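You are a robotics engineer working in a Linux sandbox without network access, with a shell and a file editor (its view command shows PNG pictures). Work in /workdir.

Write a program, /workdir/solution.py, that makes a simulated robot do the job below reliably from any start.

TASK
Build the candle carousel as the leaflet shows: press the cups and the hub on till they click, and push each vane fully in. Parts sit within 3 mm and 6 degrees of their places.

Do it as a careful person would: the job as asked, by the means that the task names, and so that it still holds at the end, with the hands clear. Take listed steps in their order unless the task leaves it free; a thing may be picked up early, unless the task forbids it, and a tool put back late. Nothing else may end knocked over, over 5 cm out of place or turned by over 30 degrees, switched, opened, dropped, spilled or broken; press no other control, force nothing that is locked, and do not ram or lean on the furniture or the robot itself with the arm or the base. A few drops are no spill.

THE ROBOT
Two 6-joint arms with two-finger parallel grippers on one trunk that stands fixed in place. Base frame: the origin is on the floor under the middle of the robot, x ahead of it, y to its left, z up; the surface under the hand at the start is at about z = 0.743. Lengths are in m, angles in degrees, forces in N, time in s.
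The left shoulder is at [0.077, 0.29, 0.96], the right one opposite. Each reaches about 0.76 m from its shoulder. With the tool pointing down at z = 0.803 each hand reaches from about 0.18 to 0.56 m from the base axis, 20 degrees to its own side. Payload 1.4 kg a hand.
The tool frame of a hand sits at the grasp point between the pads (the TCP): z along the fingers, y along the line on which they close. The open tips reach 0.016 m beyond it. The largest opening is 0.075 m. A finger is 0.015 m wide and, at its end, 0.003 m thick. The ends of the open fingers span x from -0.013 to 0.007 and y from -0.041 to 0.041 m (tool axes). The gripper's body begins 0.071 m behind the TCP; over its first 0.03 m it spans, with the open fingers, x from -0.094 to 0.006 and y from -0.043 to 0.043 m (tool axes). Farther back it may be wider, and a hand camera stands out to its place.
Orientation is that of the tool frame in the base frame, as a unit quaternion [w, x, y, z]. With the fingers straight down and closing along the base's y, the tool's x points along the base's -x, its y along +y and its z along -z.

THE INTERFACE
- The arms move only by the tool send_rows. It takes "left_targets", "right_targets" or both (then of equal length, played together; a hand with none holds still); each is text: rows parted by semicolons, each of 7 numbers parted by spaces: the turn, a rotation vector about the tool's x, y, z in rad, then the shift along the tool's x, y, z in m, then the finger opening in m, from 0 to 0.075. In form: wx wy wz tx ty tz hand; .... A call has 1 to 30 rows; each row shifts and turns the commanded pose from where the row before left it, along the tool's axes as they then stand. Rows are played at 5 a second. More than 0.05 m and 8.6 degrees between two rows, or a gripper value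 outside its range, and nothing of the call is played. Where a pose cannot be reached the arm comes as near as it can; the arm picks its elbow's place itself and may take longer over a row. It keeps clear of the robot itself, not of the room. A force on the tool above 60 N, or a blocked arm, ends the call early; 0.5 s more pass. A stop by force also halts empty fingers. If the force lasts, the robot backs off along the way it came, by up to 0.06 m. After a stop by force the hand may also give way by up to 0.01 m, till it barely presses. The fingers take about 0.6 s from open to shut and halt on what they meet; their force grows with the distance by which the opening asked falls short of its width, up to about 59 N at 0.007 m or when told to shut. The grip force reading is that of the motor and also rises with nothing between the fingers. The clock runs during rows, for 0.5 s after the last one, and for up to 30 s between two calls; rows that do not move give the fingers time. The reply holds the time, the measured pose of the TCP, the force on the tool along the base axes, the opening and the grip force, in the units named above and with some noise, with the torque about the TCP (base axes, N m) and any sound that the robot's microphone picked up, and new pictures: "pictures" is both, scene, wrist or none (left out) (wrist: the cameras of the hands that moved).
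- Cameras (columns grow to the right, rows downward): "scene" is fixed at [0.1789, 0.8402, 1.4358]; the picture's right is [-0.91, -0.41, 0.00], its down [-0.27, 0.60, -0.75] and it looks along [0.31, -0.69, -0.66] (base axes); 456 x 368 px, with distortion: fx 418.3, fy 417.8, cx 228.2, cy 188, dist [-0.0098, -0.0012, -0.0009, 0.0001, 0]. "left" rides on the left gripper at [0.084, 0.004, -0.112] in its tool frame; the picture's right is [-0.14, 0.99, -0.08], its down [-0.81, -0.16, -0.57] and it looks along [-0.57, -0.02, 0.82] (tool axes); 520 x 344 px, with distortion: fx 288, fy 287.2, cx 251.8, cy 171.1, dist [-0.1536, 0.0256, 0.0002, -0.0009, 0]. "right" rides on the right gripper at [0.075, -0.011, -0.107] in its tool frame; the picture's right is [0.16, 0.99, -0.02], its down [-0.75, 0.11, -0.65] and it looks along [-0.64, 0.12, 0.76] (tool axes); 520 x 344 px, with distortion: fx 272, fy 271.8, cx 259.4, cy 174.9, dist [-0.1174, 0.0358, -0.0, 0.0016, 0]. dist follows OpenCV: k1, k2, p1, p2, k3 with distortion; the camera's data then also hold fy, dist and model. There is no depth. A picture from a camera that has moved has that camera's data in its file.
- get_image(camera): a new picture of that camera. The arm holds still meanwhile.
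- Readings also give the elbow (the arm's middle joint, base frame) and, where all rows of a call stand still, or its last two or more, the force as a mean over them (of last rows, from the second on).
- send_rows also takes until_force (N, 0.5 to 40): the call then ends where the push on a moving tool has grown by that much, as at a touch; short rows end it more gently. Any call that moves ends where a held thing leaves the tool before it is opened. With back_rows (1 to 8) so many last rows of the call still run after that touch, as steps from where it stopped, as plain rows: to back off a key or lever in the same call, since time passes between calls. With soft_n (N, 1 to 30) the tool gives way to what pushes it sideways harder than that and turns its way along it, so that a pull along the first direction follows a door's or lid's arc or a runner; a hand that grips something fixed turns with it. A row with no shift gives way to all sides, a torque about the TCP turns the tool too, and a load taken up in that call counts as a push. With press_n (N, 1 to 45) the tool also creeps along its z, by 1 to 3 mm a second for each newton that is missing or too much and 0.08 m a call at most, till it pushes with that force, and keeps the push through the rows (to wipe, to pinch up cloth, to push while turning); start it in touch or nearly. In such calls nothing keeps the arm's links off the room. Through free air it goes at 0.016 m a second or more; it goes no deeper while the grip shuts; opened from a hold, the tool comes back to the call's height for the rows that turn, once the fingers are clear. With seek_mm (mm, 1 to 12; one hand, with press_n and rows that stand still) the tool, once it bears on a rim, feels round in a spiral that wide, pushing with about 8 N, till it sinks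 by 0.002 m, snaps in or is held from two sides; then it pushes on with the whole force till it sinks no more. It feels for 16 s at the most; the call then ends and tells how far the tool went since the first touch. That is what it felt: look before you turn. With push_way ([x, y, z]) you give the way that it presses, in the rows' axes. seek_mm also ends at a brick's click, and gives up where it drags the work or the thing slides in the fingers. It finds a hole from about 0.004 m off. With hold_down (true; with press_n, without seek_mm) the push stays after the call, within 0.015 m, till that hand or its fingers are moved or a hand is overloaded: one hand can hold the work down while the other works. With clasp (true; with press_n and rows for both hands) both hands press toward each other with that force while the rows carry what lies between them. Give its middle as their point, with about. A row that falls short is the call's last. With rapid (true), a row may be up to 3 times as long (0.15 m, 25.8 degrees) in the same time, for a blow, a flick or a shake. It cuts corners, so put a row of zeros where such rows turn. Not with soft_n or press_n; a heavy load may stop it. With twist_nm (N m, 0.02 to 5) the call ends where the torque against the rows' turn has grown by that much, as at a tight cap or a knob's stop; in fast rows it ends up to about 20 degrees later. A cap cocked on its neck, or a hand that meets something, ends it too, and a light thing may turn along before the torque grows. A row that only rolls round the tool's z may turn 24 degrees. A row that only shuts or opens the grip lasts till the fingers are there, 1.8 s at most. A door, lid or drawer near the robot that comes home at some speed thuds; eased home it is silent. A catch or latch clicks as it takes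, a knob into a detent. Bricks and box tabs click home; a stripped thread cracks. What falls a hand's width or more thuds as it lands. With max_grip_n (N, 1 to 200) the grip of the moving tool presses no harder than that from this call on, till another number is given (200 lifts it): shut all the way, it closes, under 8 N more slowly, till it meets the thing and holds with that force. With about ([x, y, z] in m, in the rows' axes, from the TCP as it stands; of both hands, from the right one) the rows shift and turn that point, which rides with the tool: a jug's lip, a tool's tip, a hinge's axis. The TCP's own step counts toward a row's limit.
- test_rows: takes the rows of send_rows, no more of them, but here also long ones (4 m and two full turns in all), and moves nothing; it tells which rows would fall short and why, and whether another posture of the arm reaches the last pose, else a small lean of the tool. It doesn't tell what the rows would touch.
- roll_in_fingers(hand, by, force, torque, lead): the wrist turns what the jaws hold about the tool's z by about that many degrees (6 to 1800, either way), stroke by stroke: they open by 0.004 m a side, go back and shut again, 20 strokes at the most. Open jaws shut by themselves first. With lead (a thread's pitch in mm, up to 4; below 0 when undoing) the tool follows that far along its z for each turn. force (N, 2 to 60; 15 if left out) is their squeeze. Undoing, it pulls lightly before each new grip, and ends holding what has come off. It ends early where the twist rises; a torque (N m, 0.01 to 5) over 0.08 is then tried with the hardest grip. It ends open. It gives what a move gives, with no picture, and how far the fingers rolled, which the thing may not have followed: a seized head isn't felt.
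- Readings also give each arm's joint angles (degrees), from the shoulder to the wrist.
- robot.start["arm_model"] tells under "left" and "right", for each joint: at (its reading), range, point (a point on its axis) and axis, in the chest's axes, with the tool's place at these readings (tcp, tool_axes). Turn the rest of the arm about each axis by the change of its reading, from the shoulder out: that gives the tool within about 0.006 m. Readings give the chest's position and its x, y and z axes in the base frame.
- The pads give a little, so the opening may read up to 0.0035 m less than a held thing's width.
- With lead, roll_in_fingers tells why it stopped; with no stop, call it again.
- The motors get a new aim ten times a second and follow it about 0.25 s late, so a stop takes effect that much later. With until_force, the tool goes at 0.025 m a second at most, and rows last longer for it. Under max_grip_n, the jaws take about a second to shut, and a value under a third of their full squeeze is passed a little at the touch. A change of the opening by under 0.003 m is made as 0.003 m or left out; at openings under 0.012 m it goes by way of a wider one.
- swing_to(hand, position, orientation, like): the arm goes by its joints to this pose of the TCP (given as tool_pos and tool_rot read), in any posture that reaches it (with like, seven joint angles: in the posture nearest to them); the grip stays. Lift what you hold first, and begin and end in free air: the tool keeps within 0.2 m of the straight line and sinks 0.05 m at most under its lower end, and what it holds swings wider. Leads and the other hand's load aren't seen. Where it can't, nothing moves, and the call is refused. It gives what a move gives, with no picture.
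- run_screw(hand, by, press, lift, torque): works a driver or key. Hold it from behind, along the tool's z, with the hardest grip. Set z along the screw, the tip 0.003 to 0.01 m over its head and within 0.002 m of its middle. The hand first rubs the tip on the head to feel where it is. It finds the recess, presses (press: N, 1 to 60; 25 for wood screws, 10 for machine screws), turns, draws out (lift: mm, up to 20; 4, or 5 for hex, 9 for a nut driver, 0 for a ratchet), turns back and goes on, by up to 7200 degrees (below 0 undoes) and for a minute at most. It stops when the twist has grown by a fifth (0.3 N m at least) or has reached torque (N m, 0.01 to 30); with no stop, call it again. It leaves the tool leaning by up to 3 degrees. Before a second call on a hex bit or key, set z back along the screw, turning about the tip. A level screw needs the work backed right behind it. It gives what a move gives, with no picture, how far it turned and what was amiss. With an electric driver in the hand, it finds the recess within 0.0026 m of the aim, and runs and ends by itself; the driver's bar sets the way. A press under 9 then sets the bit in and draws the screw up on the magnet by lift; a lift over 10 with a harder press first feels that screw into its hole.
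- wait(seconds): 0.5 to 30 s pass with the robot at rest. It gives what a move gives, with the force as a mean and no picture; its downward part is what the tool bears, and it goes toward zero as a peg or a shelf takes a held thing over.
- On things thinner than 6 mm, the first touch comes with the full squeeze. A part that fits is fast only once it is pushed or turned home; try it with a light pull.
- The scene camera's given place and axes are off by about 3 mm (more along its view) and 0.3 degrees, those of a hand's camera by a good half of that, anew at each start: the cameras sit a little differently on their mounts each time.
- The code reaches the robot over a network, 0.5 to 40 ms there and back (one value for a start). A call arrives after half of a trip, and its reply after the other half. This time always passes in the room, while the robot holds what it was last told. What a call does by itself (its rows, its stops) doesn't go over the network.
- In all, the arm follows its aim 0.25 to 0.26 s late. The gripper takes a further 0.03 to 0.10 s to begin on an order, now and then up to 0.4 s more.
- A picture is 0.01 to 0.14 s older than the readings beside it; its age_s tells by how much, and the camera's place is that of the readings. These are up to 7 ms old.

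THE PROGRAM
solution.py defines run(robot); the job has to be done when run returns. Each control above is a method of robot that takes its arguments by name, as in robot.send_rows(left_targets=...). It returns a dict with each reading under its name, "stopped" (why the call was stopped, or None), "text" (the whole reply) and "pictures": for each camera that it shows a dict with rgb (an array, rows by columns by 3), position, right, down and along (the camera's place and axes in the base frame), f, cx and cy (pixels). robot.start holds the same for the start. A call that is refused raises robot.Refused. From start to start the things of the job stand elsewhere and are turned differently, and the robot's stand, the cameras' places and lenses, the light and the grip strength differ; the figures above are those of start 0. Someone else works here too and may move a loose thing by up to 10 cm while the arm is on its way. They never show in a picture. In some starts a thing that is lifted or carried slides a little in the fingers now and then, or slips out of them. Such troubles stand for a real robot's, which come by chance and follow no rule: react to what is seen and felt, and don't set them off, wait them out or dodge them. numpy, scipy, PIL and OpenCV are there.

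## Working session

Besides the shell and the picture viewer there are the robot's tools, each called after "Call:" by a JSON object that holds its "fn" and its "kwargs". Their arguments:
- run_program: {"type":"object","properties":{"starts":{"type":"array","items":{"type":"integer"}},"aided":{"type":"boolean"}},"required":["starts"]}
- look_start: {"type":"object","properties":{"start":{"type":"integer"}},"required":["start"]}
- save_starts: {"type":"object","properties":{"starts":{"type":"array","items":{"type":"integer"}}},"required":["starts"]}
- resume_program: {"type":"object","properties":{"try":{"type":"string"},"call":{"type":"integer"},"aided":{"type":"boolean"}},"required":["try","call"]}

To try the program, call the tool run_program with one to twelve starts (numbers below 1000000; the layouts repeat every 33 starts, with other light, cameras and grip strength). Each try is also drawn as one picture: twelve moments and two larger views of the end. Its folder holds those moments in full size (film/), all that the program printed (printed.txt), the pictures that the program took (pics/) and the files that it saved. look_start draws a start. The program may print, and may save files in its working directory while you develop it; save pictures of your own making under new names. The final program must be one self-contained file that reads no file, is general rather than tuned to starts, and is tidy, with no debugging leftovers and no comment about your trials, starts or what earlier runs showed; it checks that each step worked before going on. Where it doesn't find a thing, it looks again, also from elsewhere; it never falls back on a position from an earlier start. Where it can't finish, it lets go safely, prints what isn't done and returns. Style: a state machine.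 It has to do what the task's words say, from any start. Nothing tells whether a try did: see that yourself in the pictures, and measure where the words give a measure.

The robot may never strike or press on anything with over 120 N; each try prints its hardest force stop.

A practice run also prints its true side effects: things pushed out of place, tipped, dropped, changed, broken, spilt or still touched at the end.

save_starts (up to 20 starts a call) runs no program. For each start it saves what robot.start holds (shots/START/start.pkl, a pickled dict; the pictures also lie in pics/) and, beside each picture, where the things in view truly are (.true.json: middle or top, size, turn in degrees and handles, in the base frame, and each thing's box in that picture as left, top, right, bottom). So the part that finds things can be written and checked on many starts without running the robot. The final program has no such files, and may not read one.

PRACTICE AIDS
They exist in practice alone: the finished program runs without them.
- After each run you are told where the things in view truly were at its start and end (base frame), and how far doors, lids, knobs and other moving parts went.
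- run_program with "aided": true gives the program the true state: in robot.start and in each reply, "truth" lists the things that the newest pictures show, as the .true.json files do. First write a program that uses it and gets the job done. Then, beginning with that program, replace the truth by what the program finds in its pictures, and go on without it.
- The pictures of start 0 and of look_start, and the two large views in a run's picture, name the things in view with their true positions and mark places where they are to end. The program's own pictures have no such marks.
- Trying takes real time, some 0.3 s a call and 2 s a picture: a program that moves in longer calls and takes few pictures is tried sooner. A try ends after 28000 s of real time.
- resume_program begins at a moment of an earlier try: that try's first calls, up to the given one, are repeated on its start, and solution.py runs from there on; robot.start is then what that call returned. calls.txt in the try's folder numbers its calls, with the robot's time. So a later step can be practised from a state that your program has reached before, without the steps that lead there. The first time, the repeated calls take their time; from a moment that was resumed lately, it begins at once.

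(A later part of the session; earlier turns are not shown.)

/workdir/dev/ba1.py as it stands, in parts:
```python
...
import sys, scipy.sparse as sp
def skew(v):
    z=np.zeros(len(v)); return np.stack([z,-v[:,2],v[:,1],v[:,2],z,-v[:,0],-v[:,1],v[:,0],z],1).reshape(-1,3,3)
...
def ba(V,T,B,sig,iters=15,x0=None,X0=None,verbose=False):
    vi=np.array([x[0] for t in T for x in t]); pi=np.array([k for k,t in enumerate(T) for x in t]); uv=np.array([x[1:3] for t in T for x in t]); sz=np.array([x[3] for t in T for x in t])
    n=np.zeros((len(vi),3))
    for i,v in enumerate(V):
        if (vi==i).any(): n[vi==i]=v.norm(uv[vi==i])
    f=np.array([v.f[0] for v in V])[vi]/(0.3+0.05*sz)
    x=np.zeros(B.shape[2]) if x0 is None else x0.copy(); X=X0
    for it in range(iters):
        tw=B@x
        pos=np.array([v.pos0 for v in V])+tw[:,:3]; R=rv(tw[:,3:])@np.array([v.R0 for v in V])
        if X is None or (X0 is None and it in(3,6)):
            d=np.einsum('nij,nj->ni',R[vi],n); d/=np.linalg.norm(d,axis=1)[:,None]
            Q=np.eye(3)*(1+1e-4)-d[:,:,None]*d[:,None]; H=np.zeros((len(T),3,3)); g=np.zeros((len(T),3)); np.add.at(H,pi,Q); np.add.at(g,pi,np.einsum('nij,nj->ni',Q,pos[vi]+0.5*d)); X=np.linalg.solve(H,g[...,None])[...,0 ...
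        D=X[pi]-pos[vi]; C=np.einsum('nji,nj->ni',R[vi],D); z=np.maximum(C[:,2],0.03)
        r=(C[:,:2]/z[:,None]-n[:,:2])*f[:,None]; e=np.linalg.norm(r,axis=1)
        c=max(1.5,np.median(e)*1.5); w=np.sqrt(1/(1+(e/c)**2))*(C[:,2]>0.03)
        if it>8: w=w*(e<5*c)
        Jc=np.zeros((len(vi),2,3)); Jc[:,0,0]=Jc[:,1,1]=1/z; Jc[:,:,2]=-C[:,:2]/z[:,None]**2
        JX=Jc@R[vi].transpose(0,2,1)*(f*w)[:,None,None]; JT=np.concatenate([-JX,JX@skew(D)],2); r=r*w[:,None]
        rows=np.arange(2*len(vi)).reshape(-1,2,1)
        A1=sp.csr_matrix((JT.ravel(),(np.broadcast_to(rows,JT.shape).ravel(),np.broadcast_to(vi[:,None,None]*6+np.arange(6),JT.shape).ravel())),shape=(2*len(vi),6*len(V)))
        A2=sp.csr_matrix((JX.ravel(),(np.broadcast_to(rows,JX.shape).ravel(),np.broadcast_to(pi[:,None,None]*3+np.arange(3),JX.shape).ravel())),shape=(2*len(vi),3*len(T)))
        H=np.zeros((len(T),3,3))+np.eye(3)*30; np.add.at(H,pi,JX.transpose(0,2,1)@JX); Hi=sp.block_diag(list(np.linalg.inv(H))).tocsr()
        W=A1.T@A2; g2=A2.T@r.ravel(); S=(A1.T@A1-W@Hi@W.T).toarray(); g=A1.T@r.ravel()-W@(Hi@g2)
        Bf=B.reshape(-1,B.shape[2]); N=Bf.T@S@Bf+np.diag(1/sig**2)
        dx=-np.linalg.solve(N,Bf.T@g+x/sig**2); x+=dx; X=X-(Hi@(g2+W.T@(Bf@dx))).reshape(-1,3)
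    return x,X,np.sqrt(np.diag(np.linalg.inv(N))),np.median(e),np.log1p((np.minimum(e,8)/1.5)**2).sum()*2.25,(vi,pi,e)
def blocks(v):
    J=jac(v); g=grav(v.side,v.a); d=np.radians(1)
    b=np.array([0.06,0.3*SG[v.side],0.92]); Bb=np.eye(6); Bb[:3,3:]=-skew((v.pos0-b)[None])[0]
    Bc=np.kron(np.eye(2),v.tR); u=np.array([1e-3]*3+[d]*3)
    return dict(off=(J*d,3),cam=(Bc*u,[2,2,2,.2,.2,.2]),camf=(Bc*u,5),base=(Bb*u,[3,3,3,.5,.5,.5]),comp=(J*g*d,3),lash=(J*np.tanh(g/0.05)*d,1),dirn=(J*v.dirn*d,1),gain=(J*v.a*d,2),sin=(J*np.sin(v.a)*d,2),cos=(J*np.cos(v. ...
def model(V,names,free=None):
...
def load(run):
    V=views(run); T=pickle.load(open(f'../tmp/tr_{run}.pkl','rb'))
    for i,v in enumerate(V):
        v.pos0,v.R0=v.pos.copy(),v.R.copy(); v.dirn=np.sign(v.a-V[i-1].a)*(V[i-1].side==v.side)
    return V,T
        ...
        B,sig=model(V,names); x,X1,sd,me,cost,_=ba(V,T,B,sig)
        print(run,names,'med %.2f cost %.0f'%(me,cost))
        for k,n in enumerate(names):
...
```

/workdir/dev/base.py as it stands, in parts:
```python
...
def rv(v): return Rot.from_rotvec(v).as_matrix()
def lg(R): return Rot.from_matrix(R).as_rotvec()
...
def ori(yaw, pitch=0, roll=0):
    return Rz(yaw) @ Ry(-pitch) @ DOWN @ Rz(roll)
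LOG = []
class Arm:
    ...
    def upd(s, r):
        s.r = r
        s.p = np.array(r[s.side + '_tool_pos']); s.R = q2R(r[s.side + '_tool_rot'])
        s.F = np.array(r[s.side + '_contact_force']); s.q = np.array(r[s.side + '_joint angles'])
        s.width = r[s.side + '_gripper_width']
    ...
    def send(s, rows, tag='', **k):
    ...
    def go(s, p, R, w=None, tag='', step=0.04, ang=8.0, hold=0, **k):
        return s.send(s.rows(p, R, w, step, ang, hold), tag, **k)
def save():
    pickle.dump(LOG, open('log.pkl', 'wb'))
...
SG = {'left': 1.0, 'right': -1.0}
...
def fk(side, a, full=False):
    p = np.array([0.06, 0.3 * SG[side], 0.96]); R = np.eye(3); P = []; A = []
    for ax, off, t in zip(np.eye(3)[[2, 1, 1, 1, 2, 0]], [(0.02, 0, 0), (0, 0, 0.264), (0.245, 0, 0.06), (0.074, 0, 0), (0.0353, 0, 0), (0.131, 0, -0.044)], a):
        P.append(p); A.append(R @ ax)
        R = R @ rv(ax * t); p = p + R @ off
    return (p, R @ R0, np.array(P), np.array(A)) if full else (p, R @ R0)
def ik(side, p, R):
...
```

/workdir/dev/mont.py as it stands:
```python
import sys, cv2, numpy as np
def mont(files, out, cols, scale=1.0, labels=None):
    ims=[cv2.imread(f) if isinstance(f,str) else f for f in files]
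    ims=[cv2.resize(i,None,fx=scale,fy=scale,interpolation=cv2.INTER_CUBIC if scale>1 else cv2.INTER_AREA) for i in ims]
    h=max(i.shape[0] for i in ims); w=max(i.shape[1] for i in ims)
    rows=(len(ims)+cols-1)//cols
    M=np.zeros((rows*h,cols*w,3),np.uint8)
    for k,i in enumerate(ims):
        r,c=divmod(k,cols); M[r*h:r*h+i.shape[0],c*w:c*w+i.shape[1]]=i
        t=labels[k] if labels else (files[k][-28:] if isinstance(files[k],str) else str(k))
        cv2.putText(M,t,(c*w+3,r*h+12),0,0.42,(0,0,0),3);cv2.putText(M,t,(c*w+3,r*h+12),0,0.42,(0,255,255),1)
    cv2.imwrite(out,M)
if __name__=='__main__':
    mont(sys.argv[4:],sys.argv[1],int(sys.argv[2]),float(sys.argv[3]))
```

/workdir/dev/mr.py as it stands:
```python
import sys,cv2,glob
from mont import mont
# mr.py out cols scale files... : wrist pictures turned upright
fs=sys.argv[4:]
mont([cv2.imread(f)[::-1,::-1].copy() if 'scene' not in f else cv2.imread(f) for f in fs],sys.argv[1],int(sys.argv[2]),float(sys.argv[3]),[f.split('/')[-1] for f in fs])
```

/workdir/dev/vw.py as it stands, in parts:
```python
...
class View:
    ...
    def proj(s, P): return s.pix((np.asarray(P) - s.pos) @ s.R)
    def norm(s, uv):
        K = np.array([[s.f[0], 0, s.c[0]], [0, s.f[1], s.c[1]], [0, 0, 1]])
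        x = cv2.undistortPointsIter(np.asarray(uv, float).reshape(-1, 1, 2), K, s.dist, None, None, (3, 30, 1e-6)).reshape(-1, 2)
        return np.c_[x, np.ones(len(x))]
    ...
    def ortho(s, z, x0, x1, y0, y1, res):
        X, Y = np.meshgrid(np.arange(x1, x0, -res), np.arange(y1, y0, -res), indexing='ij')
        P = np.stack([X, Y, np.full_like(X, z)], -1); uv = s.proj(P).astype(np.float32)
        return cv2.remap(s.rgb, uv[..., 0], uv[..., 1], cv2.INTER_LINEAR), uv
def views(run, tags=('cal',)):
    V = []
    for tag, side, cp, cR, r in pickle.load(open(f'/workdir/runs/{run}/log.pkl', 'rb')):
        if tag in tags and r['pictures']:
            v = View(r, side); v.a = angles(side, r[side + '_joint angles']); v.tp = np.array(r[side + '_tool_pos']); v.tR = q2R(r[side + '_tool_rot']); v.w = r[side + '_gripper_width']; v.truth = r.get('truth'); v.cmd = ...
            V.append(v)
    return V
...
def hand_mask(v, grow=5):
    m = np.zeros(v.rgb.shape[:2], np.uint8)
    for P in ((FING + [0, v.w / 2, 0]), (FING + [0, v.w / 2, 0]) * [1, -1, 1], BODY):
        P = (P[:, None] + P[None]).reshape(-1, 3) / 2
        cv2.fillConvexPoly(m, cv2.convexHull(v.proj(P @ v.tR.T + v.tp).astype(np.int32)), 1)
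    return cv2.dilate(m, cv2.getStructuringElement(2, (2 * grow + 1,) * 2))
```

Call:
{"fn": "run_program", "kwargs": {"starts": [7], "aided": true}}

```text
start 7: the program ran to its end; ended at 114 s after 37 calls; force stops 0; side effects: none; picture: runs/008_start7/film.png
truly, at the start (base frame, m): carousel foot middle [0.471, 0.018, 0.767], turned -75.0 degrees; carousel spindle middle [0.524, -0.269, 0.829], turned -46.0 degrees; little fir middle [0.498, -0.163, 0.761], turned 50.0 degrees; little fir middle [0.378, -0.345, 0.761], turned -170.0 degrees; little fir middle [0.326, 0.527, 0.761], turned 172.0 degrees; red candle middle [0.327, -0.41, 0.764], turned -50.0 degrees; red candle middle [0.388, 0.47, 0.764], turned -146.0 degrees; red candle middle [0.607, -0.053, 0.764], turned 76.0 degrees; red candle middle [0.646, 0.476, 0.764], turned -123.0 degrees; fan vane middle [0.452, 0.338, 0.748], turned -81.0 degrees; fan vane middle [0.51, 0.347, 0.748], turned -81.0 degrees; fan vane middle [0.568, 0.356, 0.748], turned -81.0 degrees; fan vane middle [0.473, 0.205, 0.748], turned -81.0 degrees; fan vane middle [0.531, 0.214, 0.748], turned -81.0 degrees; fan vane middle [0.59, 0.224, 0.748], turned -81.0 degrees; candle cup middle [0.329, -0.027, 0.745], turned -27.0 degrees
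truly, at the end (base frame, m): carousel foot middle [0.471, 0.018, 0.767], turned -75.0 degrees; carousel spindle middle [0.524, -0.269, 0.829], turned -46.0 degrees; little fir middle [0.498, -0.163, 0.761], turned 50.0 degrees; little fir middle [0.378, -0.345, 0.761], turned -170.0 degrees; little fir middle [0.326, 0.527, 0.761], turned 172.0 degrees; red candle middle [0.327, -0.41, 0.764], turned -50.0 degrees; red candle middle [0.388, 0.47, 0.764], turned -146.0 degrees; red candle middle [0.607, -0.053, 0.764], turned 76.0 degrees; red candle middle [0.646, 0.476, 0.764], turned -123.0 degrees; fan vane middle [0.452, 0.338, 0.748], turned -81.0 degrees; fan vane middle [0.51, 0.347, 0.748], turned -81.0 degrees; fan vane middle [0.568, 0.356, 0.748], turned -81.0 degrees; fan vane middle [0.473, 0.205, 0.748], turned -81.0 degrees; fan vane middle [0.531, 0.214, 0.748], turned -81.0 degrees; fan vane middle [0.59, 0.224, 0.748], turned -81.0 degrees; candle cup middle [0.217, -0.313, 0.745], turned 142.0 degrees
 [-1.4  0.1  2.5] err [-1.4  0.1  2.5] jerr [ 0.06 -0.62  0.4  -0.03 -0.25  0.08] F [-2.1  1.3 -0.4]
wait t=78.0 pos [-1.4  0.1  2.5] err [-1.4  0.1  2.5] jerr [ 0.06 -0.62  0.4  -0.03 -0.25  0.08] F [-2.3  1.5  0.3]
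[0.001, 0, 0] t=78.7 pos [ 0.1 -0.2  1.7] err [-0.9 -0.2  1.7] jerr [-0.   -0.51  0.41 -0.14 -0.23  0.03] F [-1.4  0.7 -0.2]
wait t=81.2 pos [ 0.1 -0.1  1.7] err [-0.9 -0.1  1.7] jerr [-0.   -0.51  0.41 -0.14 -0.23  0.03] F [-2.1  0.8  1.4]
[0.001, 0, 0] t=81.9 pos [ 1.1 -0.3  1.6] err [-0.9 -0.3  1.6] jerr [-0.06 -0.4   0.32 -0.04 -0.2  -0.03] F [-2.4  0.9 -0.2]
wait t=84.4 pos [ 1.1 -0.3  1.7] err [-0.9 -0.3  1.7] jerr [ 0.04 -0.4   0.32 -0.04 -0.2  -0.03] F [-2.1  1.6 -0.2]
[-0.001, 0, 0] t=85.2 pos [ 0.9 -0.4  1.7] err [-0.1 -0.4  1.7] jerr [-0.   -0.31  0.11 -0.04 -0.23  0.03] F [0.2 0.3 0.1]
wait t=87.7 pos [ 0.9 -0.4  1.7] err [-0.1 -0.4  1.7] jerr [-0.   -0.31  0.01 -0.04 -0.23  0.03] F [-0.2  0.3  0.6]
[-0.001, 0, 0] t=88.4 pos [ 0.9 -0.4  1.7] err [ 0.9 -0.4  1.7] jerr [ 0.06 -0.12 -0.3   0.07 -0.25  0.08] F [-1.3  0.3  0. ]
wait t=90.9 pos [ 0.9 -0.4  1.7] err [ 0.9 -0.4  1.7] jerr [ 0.06 -0.12 -0.3   0.07 -0.25  0.08] F [0.  0.6 0. ]
[0, 0.001, 0] t=91.7 pos [ 1.  -0.2  1.7] err [ 1.  -1.2  1.7] jerr [ 0.04 -0.02 -0.36  0.16 -0.2  -0.03] F [ 0.5 -0.8  1.6]
wait t=94.2 pos [ 1.  -0.1  1.7] err [ 1.  -1.1  1.7] jerr [ 0.04 -0.02 -0.36  0.16 -0.2  -0.03] F [ 0.2 -0.7 -0.2]
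[0, -0.002, 0] t=94.9 pos [ 0.3 -1.1  1.6] err [ 0.3 -0.1  1.6] jerr [ 0.07 -0.22 -0.03 -0.02 -0.31  0.08] F [-0.4  1.   0.2]
wait t=97.4 pos [ 0.3 -1.1  1.7] err [ 0.3 -0.1  1.7] jerr [ 0.07 -0.22 -0.03 -0.02 -0.31  0.08] F [ 0.1  0.6 -0.4]
[0, 0, 0.002] t=98.1 pos [-0.3 -0.4  1.5] err [-0.3  0.6 -0.5] jerr [ 0.17 -0.09  0.13 -0.02 -0.31  0.08] F [-1.5 -0.3 -0.4]
wait t=100.6 pos [-0.3 -0.4  1.4] err [-0.3  0.6 -0.6] jerr [ 0.17 -0.09  0.13 -0.02 -0.31  0.08] F [-0.6  1.  -0.7]
[0, 0, -0.002] t=101.4 pos [-0.1 -0.3  1.4] err [-0.1  0.7  1.4] jerr [ 0.17 -0.22 -0.03  0.28 -0.31  0.08] F [ 0.2 -0.1 -0.3]
wait t=103.9 pos [-0.2 -0.6  1.4] err [-0.2  0.4  1.4] jerr [ 0.07 -0.22 -0.03  0.28 -0.31  0.08] F [-0.3  0.2  0.9]
slow t=106.6 pos [  1.1  -1.7 -15.1] err [ 1.1 -0.7  4.9] jerr [ 0.07 -0.43 -0.38  0.44 -0.21 -0.02] F [-0.2 -0.1  1.3]
slow uf t=109.3 pos [  1.8  -0.9 -36.7] err [1.8 0.1 3.3] jerr [ 0.17 -0.19 -0.36  0.28 -0.21 -0.02] F [ 1.7 -1.8  1.3]
wait t=113.8 pos [  1.7  -1.  -36.8] err [1.7 0.  3.2] jerr [ 0.17 -0.19 -0.36  0.38 -0.21 -0.02] F [0.2 0.2 0.5]
```

```bash
cd /workdir/dev && cat > cal_save.py <<'E'
from ba1 import *
out={}
for s in (0,4,7):
    V,T=load(f'007_start{s}'); names=['off','cam','comp','lash','dirn']
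    B,sig=model(V,names); sig=sig.reshape(2,5,6); sig[:,3,1:3]=1e-3; sig[:,2,5]=0.3; sig=sig.ravel()
    x,X,*_=ba(V,T,B,sig); out[s]=dict(zip(('left','right'),x.reshape(2,5,6)))
pickle.dump(out,open('../tmp/cal.pkl','wb'))
E
python3 cal_save.py
cat > calu.py <<'E'
def grav(side,a):
    p,R,P,A=fk(side,a,True)
    C=[((P[1]+P[2])/2,1.47,1),((P[2]+P[3])/2,0.98,2),(P[3]*0.3+P[4]*0.7+A[4]*0.05,0.47,3),(P[5],0.4,4),(p+R@[-0.04,0,-0.09],0.7,5)]
    return np.array([sum(np.cross(c-P[j],[0,0,-9.81*m])@A[j] for c,m,k in C if k>=j) for j in range(6)])
def delta(cal,side,a,dirn):
    c=cal[side]; g=grav(side,a)
    return np.radians(c[0]+c[2]*g+c[3]*np.tanh(g/0.05)+c[4]*dirn)
def fixview(v,cal,dirn):
    p0,Ra=fk(v.side,v.a); p1,Rb=fk(v.side,v.a+delta(cal,v.side,v.a,dirn)); D=Rb@Ra.T; c=cal[v.side][1]
    v.tp=p1+D@(v.tp-p0); v.tR=D@v.tR
    v.pos=p1+D@(v.pos-p0)+v.tR@c[:3]*1e-3; v.R=rv(v.tR@np.radians(c[3:]))@D@v.R
E
cat calu.py >> vw.py; cat >> vw.py <<'E'
def cviews(run,tags=('cal',)):
    cal=pickle.load(open('/workdir/tmp/cal.pkl','rb'))[int(run.split('start')[1])]
    V=views(run,tags)
    for i,v in enumerate(V): fixview(v,cal,np.clip((v.a-V[i-1].a)/0.005,-1,1)*(V[i-1].side==v.side))
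    return V
E
python3 - <<'E'
s=open('ba1.py').read()
s=s.replace("        pos=np.array([v.pos0 for v in V])+tw[:,:3]; R=rv(tw[:,3:])@np.array([v.R0 for v in V])\n","""        pos=np.array([v.pos0 for v in V])+tw[:,:3]; R=rv(tw[:,3:])@np.array([v.R0 for v in V])
        if len(x)==60:
            import copy
            W=[copy.copy(v) for v in V]
            for v in W: fixview(v,dict(zip(SG,x.reshape(2,5,6))),v.dirn)
            pos=np.array([v.pos for v in W]); R=np.array([v.R for v in W])
""")
open('ba1.py','w').write(s)
E
python3 cal_save.py
cat > t1.py <<'E'
from vw import *
from mont import mont
ims=[]
for run in ('007_start4','007_start7'):
    V=cviews(run); T=V[0].r['truth']; tz=T[0]['foot_top_z'][0]
    z=tz+0.0175
    S=[]
    for v in V:
        o,uv=v.ortho(z,0.25,0.7,-0.4,0.55,0.0005); m=cv2.remap(1-hand_mask(v),uv[...,0],uv[...,1],0)
        if v.R[2,2]<-0.6: o=o.astype(np.float16); o[m==0]=np.nan; S.append(o)
    S=np.array(S[::2]); S.sort(0); n=(~np.isnan(S)).sum(0); im=np.nan_to_num(np.take_along_axis(S,(n//2)[None],0)[0]).astype(np.uint8)[...,::-1].copy()
    for t in pickle.load(open(f'/workdir/runs/{run}/log.pkl','rb'))[0][4]['truth']:
        cv2.drawMarker(im,(int(round((0.55-t['centre'][1])/0.0005)),int(round((0.7-t['centre'][0])/0.0005))),(255,255,0),0,10)
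    ims.append(im)
mont(ims,'../tmp/a.png',1,1)
E
python3 t1.py
```

```text
(no output)
```

View /workdir/tmp/a.png

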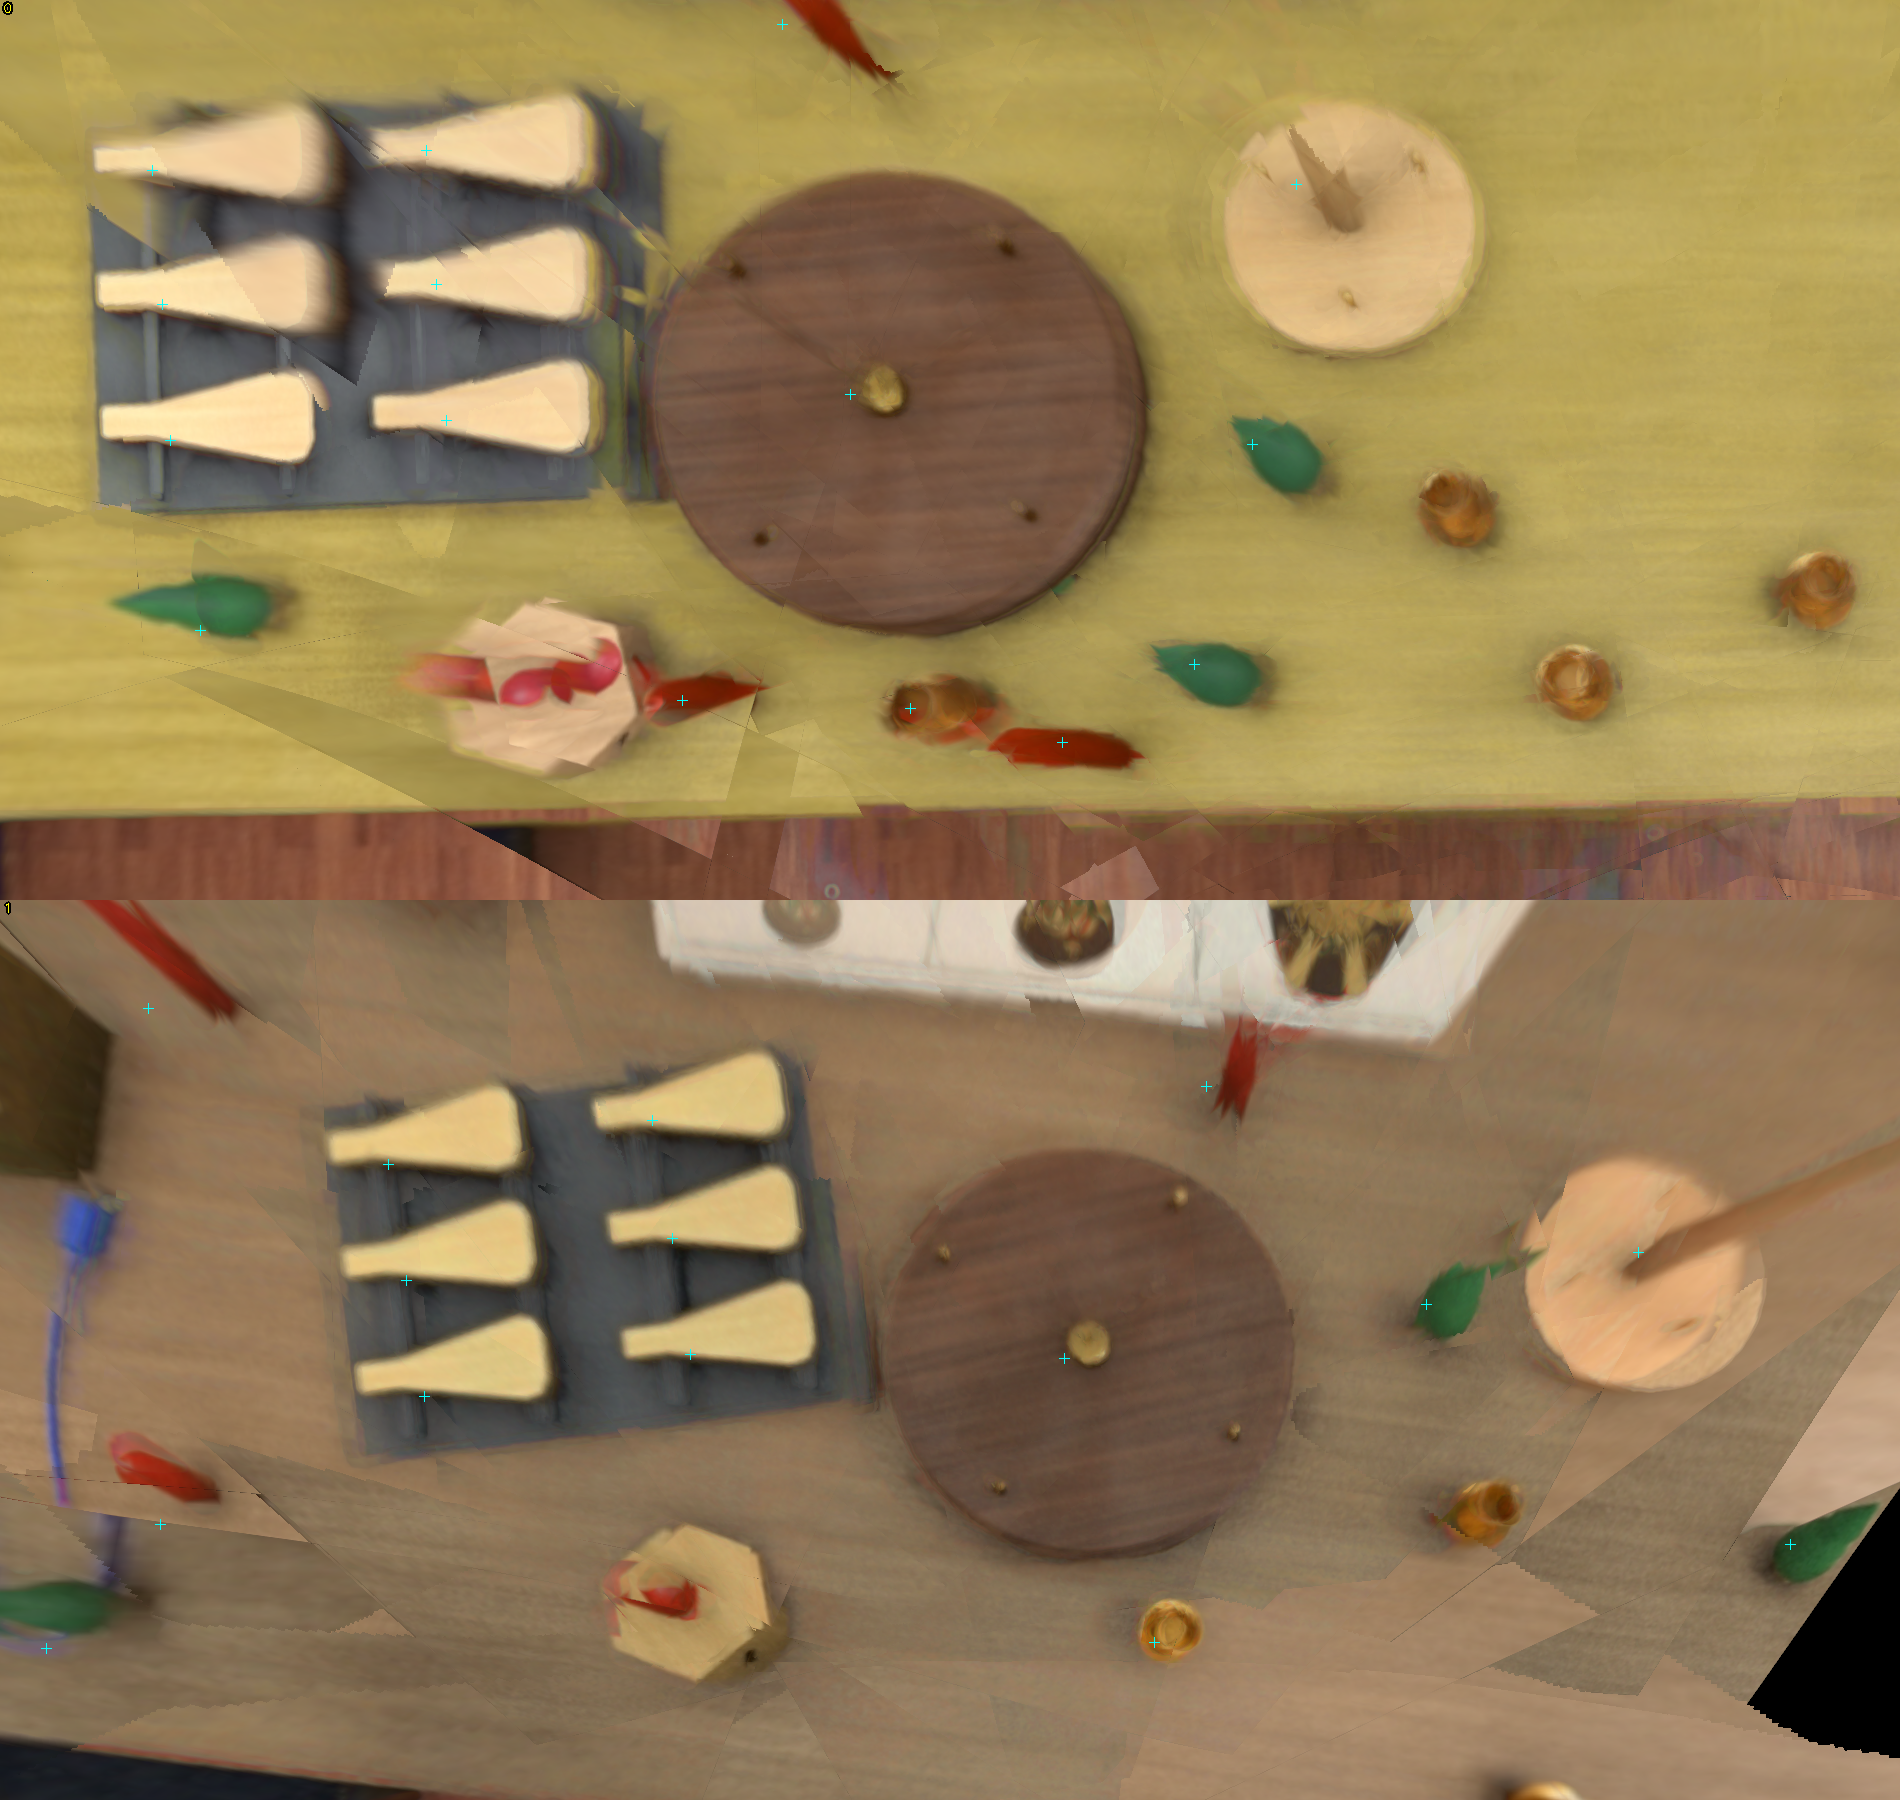

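```bash
cd /workdir/dev && cat > t2.py <<'E'
from ba1 import *
np.set_printoptions(precision=2)
for s in (0,4,7):
    V,T=load(f'007_start{s}'); names=['off','cam','comp','lash','dirn']
    B,sig=model(V,names); sig=sig.reshape(2,5,6); sig[:,3,1:3]=1e-3; sig[:,2,5]=0.3
    def rep(x,cost,o):
        vi,pi,e=o; g=e<3; l=np.bincount(pi,g&(vi<40)); r=np.bincount(pi,g&(vi>=40)); l0=np.bincount(pi,(vi<40)); r0=np.bincount(pi,(vi>=40))
        print(s,'cost %.0f'%cost,'inl %.2f'%g.mean(),'cross',((l>1)&(r>1)).sum(),'of',((l0>1)&(r0>1)).sum(),x[:6],x[30:36])
    x,X,sd,me,cost,o=ba(V,T,B,sig.ravel()); rep(x,cost,o)
    s2=sig.copy(); s2[:,0,0]=1e-3
    x,X,sd,me,cost,o=ba(V,T,B,s2.ravel()); rep(x,cost,o)
    for k in range(3):
        x,X,sd,me,cost,o=ba(V,T,B,sig.ravel(),x0=x,X0=X); rep(x,cost,o)
E
python3 t2.py
```

```text
0 cost 14279 inl 0.78 cross 134 of 208 [ 0.8   0.03  0.11 -0.38  0.05 -4.28] [ 0.6  -0.03 -0.43 -1.97  0.19  1.68]
0 cost 14883 inl 0.78 cross 127 of 208 [ 0.    0.27 -0.31 -0.28  0.07 -4.36] [ 0.   -0.79  0.18 -2.14  0.24  1.71]
0 cost 13647 inl 0.80 cross 140 of 208 [ 0.8   0.03  0.1  -0.38  0.05 -4.28] [ 0.6  -0.02 -0.46 -1.96  0.19  1.68]
0 cost 13613 inl 0.80 cross 141 of 208 [ 0.8   0.03  0.1  -0.38  0.05 -4.28] [ 0.6  -0.02 -0.46 -1.96  0.19  1.68]
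0 cost 13612 inl 0.80 cross 141 of 208 [ 0.8   0.03  0.1  -0.38  0.05 -4.28] [ 0.6  -0.02 -0.46 -1.96  0.19  1.68]
4 cost 15792 inl 0.76 cross 99 of 180 [-1.81 -0.28  0.2  -2.92 -0.76 -0.02] [-2.41  0.16 -0.46  2.51  1.09 -4.18]
4 cost 19330 inl 0.70 cross 62 of 180 [ 0.   -2.71  1.51 -2.87 -0.8  -0.02] [-0.    0.97 -1.36  2.87  1.04 -3.98]
4 cost 15048 inl 0.77 cross 99 of 180 [-1.81 -0.28  0.21 -2.92 -0.76 -0.01] [-2.41  0.15 -0.49  2.51  1.09 -4.16]
4 cost 15002 inl 0.77 cross 98 of 180 [-1.81 -0.28  0.21 -2.92 -0.76 -0.01] [-2.42  0.14 -0.48  2.52  1.09 -4.16]
4 cost 15001 inl 0.77 cross 98 of 180 [-1.81 -0.28  0.21 -2.92 -0.76 -0.01] [-2.42  0.14 -0.47  2.52  1.09 -4.16]
7 cost 12740 inl 0.80 cross 139 of 204 [-1.45 -0.28 -0.26 -3.91 -0.4  -1.79] [-1.23  0.05 -0.46 -0.06 -1.17  0.44]
7 cost 15032 inl 0.77 cross 108 of 204 [-0.   -0.94  0.68 -4.32 -0.45 -1.88] [-0.    1.74 -1.78  0.13 -1.25  0.59]
7 cost 12199 inl 0.81 cross 141 of 204 [-1.44 -0.27 -0.27 -3.92 -0.4  -1.78] [-1.22  0.07 -0.47 -0.05 -1.18  0.44]
7 cost 12170 inl 0.81 cross 141 of 204 [-1.45 -0.27 -0.28 -3.92 -0.4  -1.78] [-1.23  0.06 -0.47 -0.05 -1.18  0.44]
7 cost 12157 inl 0.81 cross 140 of 204 [-1.45 -0.27 -0.28 -3.92 -0.4  -1.78] [-1.23  0.06 -0.47 -0.05 -1.18  0.44]
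```

```bash
cd /workdir/dev && cat > t3.py <<'E'
from vw import *
np.set_printoptions(precision=1)
def blobs(v,kind):
    a=v.rgb.astype(float)+8; R,G,B=a[...,0],a[...,1],a[...,2]
    m={'red candle':(R>2.0*G)&(R>1.7*B),'little fir':(G>1.25*R)&(G>1.1*B)}[kind].astype(np.uint8)
    hm=hand_mask(v,2); hm[0]=hm[-1]=1; hm[:,0]=hm[:,-1]=1
    n,l,st,c=cv2.connectedComponentsWithStats(m)
    return [c[i] for i in range(1,n) if st[i,4]>120 and not hm[l==i].any()]
for run in ('007_start0','007_start4','007_start7'):
    V=cviews(run); T=pickle.load(open(f'/workdir/runs/{run}/log.pkl','rb'))[0][4]; print(run,T['left_tool_pos'],T['right_tool_pos']); T=T['truth']
    for side in SG:
        A=[];Bq=[]
        for t in T:
            if t['name'] not in('red candle','little fir'): continue
            P=np.array(t['centre']); P[2]-=0.003 if 'candle' in t['name'] else 0.003; X=P
            for gate in (30,15,5,2):
                o=[];d=[]
                for v in V:
                    if v.side!=side: continue
                    if not hasattr(v,t['name']): setattr(v,t['name'],blobs(v,t['name']))
                    for c in getattr(v,t['name']):
                        if np.linalg.norm(v.proj(X)-c)<gate: r=v.R@v.norm(c)[0]; o.append(v.pos); d.append(r/np.linalg.norm(r))
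                if len(o)<4: break
                d=np.array(d); Q=np.eye(3)-d[:,:,None]*d[:,None]; X=np.linalg.solve(Q.sum(0),np.einsum('nij,nj->i',Q,np.array(o)))
            else:
                A.append(X); Bq.append(P)
        A=np.array(A);Bq=np.array(Bq); r=Rot.align_vectors(Bq-Bq.mean(0),A-A.mean(0))[0]; b=np.array([0.06,0.3*SG[side],0.75])
        print(side,len(A),'rot',np.degrees(r.as_rotvec()),'base shift',1000*(r.apply(b-A.mean(0))+Bq.mean(0)-b),'res',1000*(r.apply(A-A.mean(0))+Bq.mean(0)-Bq).std(0))
E
python3 t3.py
```

```text
007_start0 [0.3067, 0.1294, 0.9914] [0.2624, -0.0702, 0.9668]
left 7 rot [-0.1 -0.8 -0.7] base shift [ 3.2  0.4 -4.6] res [0.6 1.1 1.6]
right 6 rot [-0.5 -1.2 -1.8] base shift [-10.   17.8  -3.1] res [ 4.2 24.7  0.9]
007_start4 [0.2532, 0.4755, 0.9791] [0.3054, -0.1346, 0.9798]
left 6 rot [-0.1 -0.7  1.9] base shift [-6.5  2.1 -4.1] res [0.5 1.1 3.2]
right 5 rot [ 0.  -0.6  2. ] base shift [14.7  3.8 -3.6] res [0.7 1.7 1.5]
007_start7 [0.2626, 0.2911, 0.9555] [0.311, -0.3678, 0.9534]
left 7 rot [-0.1 -0.1  1.6] base shift [-15.2   0.7  -0.1] res [0.7 1.3 1.9]
right 7 rot [-0.2 -0.6  1.5] base shift [ 1.2  1.7 -2.5] res [1.1 1.6 0.9]
```

```bash
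cd /workdir/dev && python3 - <<'E'
s=open('ba1.py').read()
s=s.replace("    return dict(off=","    Jt=np.r_[np.cross(J[3:].T,v.pos0-v.tp).T,J[3:]]\n    return dict(offt=(Jt*d,3),shift=(Bb*u,[20,20,20,1e-3,1e-3,1e-3]),shift2=(Bb*u,[20,20,20,1,1,1e-3]),off=").replace("if len(x)==60:","if EXACT:").replace("def skew","EXACT=False\ndef skew")
open('ba1.py','w').write(s)
E
cat > t2.py <<'E'
from ba1 import *
np.set_printoptions(precision=2)
for s in (0,4,7):
    V,T=load(f'007_start{s}')
    for ex in (['off'],['offt'],['off','offt'],['off','shift'],['off','shift2'],['off','offt','shift']):
        names=['cam','comp','lash','dirn']+ex
        B,sig=model(V,names); sig=sig.reshape(2,-1,6); sig[:,2,1:3]=1e-3; sig[:,1,5]=0.3
        x,X,sd,me,cost,o=ba(V,T,B,sig.ravel()); x,X,sd,me,cost,o=ba(V,T,B,sig.ravel(),x0=x,X0=X); x=x.reshape(2,-1,6)
        print(s,ex,'%.2f %.0f'%(me,cost))
        for k in range(4,len(names)): print('       ',names[k],x[0,k],x[1,k])
E
python3 t2.py
```

```text
0 ['off'] 0.94 13629
        off [ 0.81  0.03  0.11 -0.37  0.06 -4.27] [ 0.6  -0.01 -0.46 -1.96  0.21  1.68]
0 ['offt'] 1.10 14818
        offt [-0.03 -0.02 -0.02 -0.02  0.08 -4.42] [ 0.09 -0.49 -0.49 -0.49  0.31  1.78]
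0 ['off', 'offt'] 0.94 13575
        off [ 0.86  0.23 -0.03 -0.16  0.15 -3.03] [ 0.51 -0.05 -0.39 -2.    0.39  0.95]
        offt [-0.12 -0.07 -0.07 -0.07 -0.14 -1.37] [ 0.11  0.02  0.02  0.02 -0.19  0.78]
0 ['off', 'shift'] 0.94 13531
        off [-2.49  0.15  0.07 -0.38  0.07 -4.29] [-2.62  0.23 -0.36 -2.01  0.17  1.72]
        shift [15.01  1.17  1.11 -0.   -0.   -0.  ] [-19.62  -1.43   2.37   0.     0.    -0.  ]
0 ['off', 'shift2'] 0.94 13512
        off [-2.59  0.22  0.06 -0.4   0.07 -4.28] [-2.67  0.27 -0.47 -2.13  0.12  1.72]
        shift2 [15.42  1.23 -5.09 -1.23  0.11 -0.  ] [-19.68  -1.9    9.38  -1.14   0.1   -0.  ]
0 ['off', 'offt', 'shift'] 0.93 13501
        off [-2.56  0.25 -0.   -0.24  0.13 -2.97] [-2.81  0.35 -0.45 -1.88  0.29  0.96]
        offt [-0.11 -0.04 -0.04 -0.04 -0.09 -1.42] [ 0.09 -0.05 -0.05 -0.05 -0.13  0.81]
        shift [15.41  1.66  1.04 -0.   -0.   -0.  ] [-20.47  -0.49   2.46   0.     0.    -0.  ]
4 ['off'] 1.03 15126
        off [-1.76 -0.31  0.21 -2.91 -0.8   0.02] [-2.37  0.1  -0.34  2.44  1.26 -4.09]
4 ['offt'] 1.67 19584
        offt [ 0.44 -0.63 -0.63 -0.63 -0.87  0.11] [-0.29  0.64  0.64  0.64  1.39 -4.32]
4 ['off', 'offt'] 1.05 15056
        off [-1.71 -0.36  0.27 -2.97 -0.87  0.22] [-2.53 -0.16 -0.2   2.07  1.54 -2.14]
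        offt [-0.    0.02  0.02  0.02  0.08 -0.2 ] [ 0.32  0.12  0.12  0.12 -0.27 -1.9 ]
4 ['off', 'shift'] 1.03 15168
        off [ 3.19 -0.24  0.37 -3.08 -0.69 -0.02] [ 2.58 -0.06 -0.31  2.76  1.08 -4.16]
        shift [-27.87  -1.18   3.72   0.    -0.     0.  ] [24.95  0.63 -1.34 -0.    0.    0.  ]
4 ['off', 'shift2'] 1.00 14867
        off [ 0.49 -0.28  0.39 -3.04 -0.77  0.  ] [-0.13 -0.42 -0.07  2.74  1.22 -4.14]
        shift2 [-13.84   0.87   7.82   1.04  -0.2    0.  ] [11.37  2.42 -5.88  0.78  0.11 -0.  ]
4 ['off', 'offt', 'shift'] 1.04 15059
        off [ 2.62 -0.14  0.27 -3.08 -0.8  -0.11] [ 1.74 -0.32 -0.19  2.32  1.31 -2.81]
        offt [-0.09 -0.01 -0.01 -0.01  0.09  0.08] [ 0.31  0.13  0.13  0.13 -0.18 -1.28]
        shift [-24.28  -0.7    3.57   0.    -0.     0.  ] [21.51  0.96 -1.16 -0.    0.    0.  ]
7 ['off'] 0.91 12112
        off [-1.45 -0.24 -0.31 -3.92 -0.5  -1.78] [-1.22  0.08 -0.44 -0.08 -1.17  0.44]
7 ['offt'] 1.55 17069
        offt [-0.27 -1.05 -1.05 -1.05 -0.72 -2.04] [ 0.4   0.13  0.13  0.13 -1.36  0.7 ]
7 ['off', 'offt'] 0.90 12073
        off [-1.44 -0.15 -0.31 -3.88 -0.3  -1.86] [-1.2  -0.11 -0.26 -0.35 -1.33  0.76]
        offt [ 0.06 -0.03 -0.03 -0.03 -0.23  0.1 ] [ 0.04  0.09  0.09  0.09  0.2  -0.3 ]
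7 ['off', 'shift'] 0.91 12127
        off [-3.27 -0.25 -0.25 -3.85 -0.57 -1.8 ] [-3.    0.21 -0.41 -0.14 -1.16  0.47]
        shift [ 8.22  3.87  0.48  0.    0.   -0.  ] [-10.66   2.85   1.89  -0.    -0.    -0.  ]
7 ['off', 'shift2'] 0.88 11956
        off [-2.7  -0.36 -0.28 -3.78 -0.55 -1.77] [-2.4   0.41 -0.52 -0.11 -1.18  0.46]
        shift2 [ 5.65  3.51 10.73  1.63  0.61 -0.  ] [-7.97  2.62 -8.06  1.65  0.12 -0.  ]
7 ['off', 'offt', 'shift'] 0.90 12083
        off [-2.67 -0.15 -0.3  -3.8  -0.37 -1.79] [-2.41  0.04 -0.27 -0.4  -1.26  0.78]
        offt [ 0.08 -0.03 -0.03 -0.03 -0.21  0.03] [ 0.08  0.08  0.08  0.08  0.13 -0.29]
        shift [ 5.11  4.35  0.43  0.    0.   -0.  ] [-7.67  3.57  2.05 -0.   -0.   -0.  ]
```

```bash
cd /workdir/dev
cat > e6.py <<'E'
def jgo(A, p, R, w=None, hold=2, **k):
    a0, a1 = ik(A.side, A.cp, A.cR)[0], ik(A.side, np.array(p), R)[0]
    n = int(np.ceil(np.degrees(np.abs(a1 - a0).max()) / 5)) + 1
    rows = []
    for t in np.linspace(0, 1, n + 1)[1:]:
        rows += A.rows(*fk(A.side, a0 + (a1 - a0) * t), w)
    if hold: rows += A.rows(A.cp, A.cR, hold=hold)
    return A.send(rows, **k)
def run(robot):
    L, Rr = Arm(robot, 'left'), Arm(robot, 'right')
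    LOG.append(('start', None, None, None, robot.start))
    def st(tag):
        out.append('%s t=%.1f pos %s rot %s F %s' % (tag, L.r['time_s'], np.round(1000 * (L.p - P), 1), np.round(np.degrees(lg(L.R @ L.cR.T)), 1), L.F))
    out = []
    import io, contextlib
    with contextlib.redirect_stdout(io.StringIO()):
        jgo(Rr, [0.3, -0.45, 1.0], ori(-30, 20))
        for P in (np.array([0.5, 0.3, 0.9]), np.array([0.5, 0.1, 0.9])):
            jgo(L, P, ori(0, 30), hold=0); st('go')
            for t in (2, 5, 10):
                L.go(P, L.cR, hold=t); st('hold')
            a = ik('left', P, L.cR)[0]; rows = []
            for k in (1, -0.8, 0.65, -0.5, 0.4, -0.3, 0.2, -0.1, 0): rows += L.rows(*fk('left', a + np.radians(k * 0.8) * np.array([0.5, 1, -1, 1, 1, 1])))
            L.send(rows); st('degauss')
            q = Rot.from_matrix(L.cR).as_quat()
            L.upd(robot.swing_to(hand='left', position=list(P + [0, 0, 0.01]), orientation=[q[3], q[0], q[1], q[2]])); st('swing'); L.cp = P + [0, 0, 0.01]
            L.go(P, L.cR); st('back')
        def aim(A, target, dist, yaw, pitch, roll=0, dx=-0.33):
            R = ori(yaw, pitch, roll); p = np.array(target) - R @ (np.array([0.082, 0, -0.11]) + dist * np.array([dx, 0, np.sqrt(1 - dx * dx)]))
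            if ik(A.side, p, R)[1] > 2: jgo(A, p, R, tag='cal', pictures='wrist')
            else: out.append('skip %s' % (target,))
        aim(L, (0.48, 0.465, 0.76), 0.25, 20, -5)
        aim(L, (0.48, 0.465, 0.76), 0.17, 20, -5)
        aim(L, (0.49, 0.327, 0.76), 0.17, 0, -10)
        aim(L, (0.49, 0.327, 0.76), 0.17, 0, 30)
        aim(L, (0.36, 0.3, 0.77), 0.25, 0, 0)
        for y, pt in ((0, -15), (0, 20), (0, 45), (-30, 45)): aim(L, (0.355, 0.29, 0.77), 0.19, y, pt)
        aim(L, (0.36, 0.3, 0.77), 0.33, 0, 20)
        aim(L, (0.385, 0.45, 0.78), 0.25, 25, 35)
        aim(L, (0.385, 0.45, 0.78), 0.16, 25, 50)
        aim(L, (0.385, 0.45, 0.78), 0.3, 25, 30)
        aim(L, (0.403, 0.616, 0.783), 0.25, 42, 35)
        aim(L, (0.403, 0.616, 0.783), 0.16, 42, 52)
        aim(L, (0.403, 0.616, 0.783), 0.3, 42, 30)
        aim(L, (0.503, 0.125, 0.78), 0.3, -22, 30)
        aim(L, (0.503, 0.125, 0.79), 0.17, -22, 45)
        aim(L, (0.503, 0.125, 0.78), 0.3, -22, 10)
        aim(L, (0.346, 0.095, 0.761), 0.25, -35, 0)
        aim(L, (0.346, 0.095, 0.761), 0.16, -35, -15)
        aim(L, (0.346, 0.095, 0.761), 0.3, -35, 0)
        jgo(L, [0.3, 0.45, 1.0], ori(30, 20))
        aim(Rr, (0.608, -0.098, 0.87), 0.35, 20, 45)
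        aim(Rr, (0.608, -0.098, 0.95), 0.17, 20, 68)
        aim(Rr, (0.608, -0.098, 0.87), 0.3, 20, 45)
        aim(Rr, (0.608, -0.098, 0.76), 0.22, 20, 40)
        aim(Rr, (0.42, -0.35, 0.761), 0.3, -8, 30)
        for pt in (-10, 20, 45): aim(Rr, (0.42, -0.345, 0.761), 0.145, -8, pt)
    print('\n'.join(out))
    save()
E
cat base.py e6.py > ../solution.py
```

```text
(no output)
```

Call:
{"fn": "run_program", "kwargs": {"starts": [4], "aided": true}}

```text
start 4: the program ran to its end; ended at 118 s after 43 calls; force stops 0; side effects: none; picture: runs/009_start4/film.png
truly, at the start (base frame, m): carousel foot middle [0.503, 0.125, 0.786], turned -83.0 degrees; carousel spindle middle [0.608, -0.098, 0.855], turned -84.0 degrees; little fir middle [0.368, -0.047, 0.779], turned -145.0 degrees; little fir middle [0.385, 0.45, 0.779], turned -159.0 degrees; little fir middle [0.478, -0.076, 0.779], turned -165.0 degrees; red candle middle [0.688, 0.159, 0.783], turned 13.0 degrees; red candle middle [0.35, 0.209, 0.783], turned -13.0 degrees; red candle middle [0.403, 0.616, 0.783], turned -75.0 degrees; red candle middle [0.329, 0.019, 0.783], turned 53.0 degrees; fan vane middle [0.48, 0.465, 0.762], turned -86.0 degrees; fan vane middle [0.548, 0.469, 0.762], turned -86.0 degrees; fan vane middle [0.615, 0.474, 0.762], turned -86.0 degrees; fan vane middle [0.49, 0.327, 0.762], turned -86.0 degrees; fan vane middle [0.558, 0.332, 0.762], turned -86.0 degrees; fan vane middle [0.625, 0.337, 0.762], turned -86.0 degrees; candle cup middle [0.346, 0.095, 0.761], turned 8.0 degrees
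truly, at the end (base frame, m): carousel foot middle [0.503, 0.125, 0.786], turned -83.0 degrees; carousel spindle middle [0.608, -0.098, 0.855], turned -84.0 degrees; little fir middle [0.368, -0.047, 0.779], turned -145.0 degrees; little fir middle [0.385, 0.45, 0.779], turned -159.0 degrees; little fir middle [0.478, -0.076, 0.779], turned -165.0 degrees; red candle middle [0.688, 0.159, 0.783], turned 13.0 degrees; red candle middle [0.35, 0.209, 0.783], turned -13.0 degrees; red candle middle [0.403, 0.616, 0.783], turned -75.0 degrees; red candle middle [0.329, 0.019, 0.783], turned 53.0 degrees; fan vane middle [0.48, 0.465, 0.762], turned -86.0 degrees; fan vane middle [0.548, 0.469, 0.762], turned -86.0 degrees; fan vane middle [0.615, 0.474, 0.762], turned -86.0 degrees; fan vane middle [0.49, 0.327, 0.762], turned -86.0 degrees; fan vane middle [0.558, 0.332, 0.762], turned -86.0 degrees; fan vane middle [0.625, 0.337, 0.762], turned -86.0 degrees; candle cup middle [0.346, 0.095, 0.761], turned 8.0 degrees
go t=6.7 pos [-1.7  0.4  1.1] rot [ 0.   0.2 -0.1] F [3.8 0.1 1.2]
hold t=7.8 pos [-1.   0.   1.2] rot [-0.1  0.1 -0.1] F [-0.1  0.   0.8]
hold t=9.5 pos [-1.   0.   1.2] rot [-0.1  0.1 -0.1] F [-0.6 -0.4  0.1]
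hold t=12.2 pos [-1.   0.   1.2] rot [-0.1  0.1 -0.1] F [-0.5 -0.1  0.6]
degauss t=14.6 pos [-0.6 -0.3 -0.7] rot [-0.   0.3  0.1] F [-0.9  0.3 -0.4]
swing t=15.3 pos [-0.8  0.8  5.5] rot [-0.1  0.7  0.2] F [-3.6  0.  -2. ]
back t=16.1 pos [0.7 1.7 2.1] rot [ 0.1 -0.   0.4] F [6.4 0.1 1.4]
go t=18.1 pos [-0.9 -0.3  1.3] rot [-0.4 -0.3 -0.1] F [ 1.4 -1.4  0.6]
hold t=19.2 pos [-1.3 -1.2  1.1] rot [-0.4 -0.3 -0.2] F [-2.1  1.3 -0.3]
hold t=20.9 pos [-1.3 -1.2  1.1] rot [-0.4 -0.3 -0.2] F [-1.6  1.8 -0.4]
hold t=23.6 pos [-1.3 -1.2  1.1] rot [-0.4 -0.3 -0.2] F [-2.4  2.1 -0.5]
degauss t=26.0 pos [ 0.  -0.4 -0.1] rot [-0.2 -0.  -0.2] F [-0.2  0.5 -0.6]
swing t=26.7 pos [-1.   0.1  4.7] rot [ 0.   0.5 -0.1] F [-1.4  0.2 -1.8]
back t=27.4 pos [-0.3  0.2  0.2] rot [-0.1  0.1 -0. ] F [ 3.4 -0.9  0.9]
skip (0.48, 0.465, 0.76)
skip (0.48, 0.465, 0.76)
skip (0.49, 0.327, 0.76)
```

```bash
cd /workdir && python3 dev/mr.py tmp/b.png 6 0.64 $(ls runs/009_start4/pics/*[tt].png | tail -n +3)
```

```text
(no output)
```

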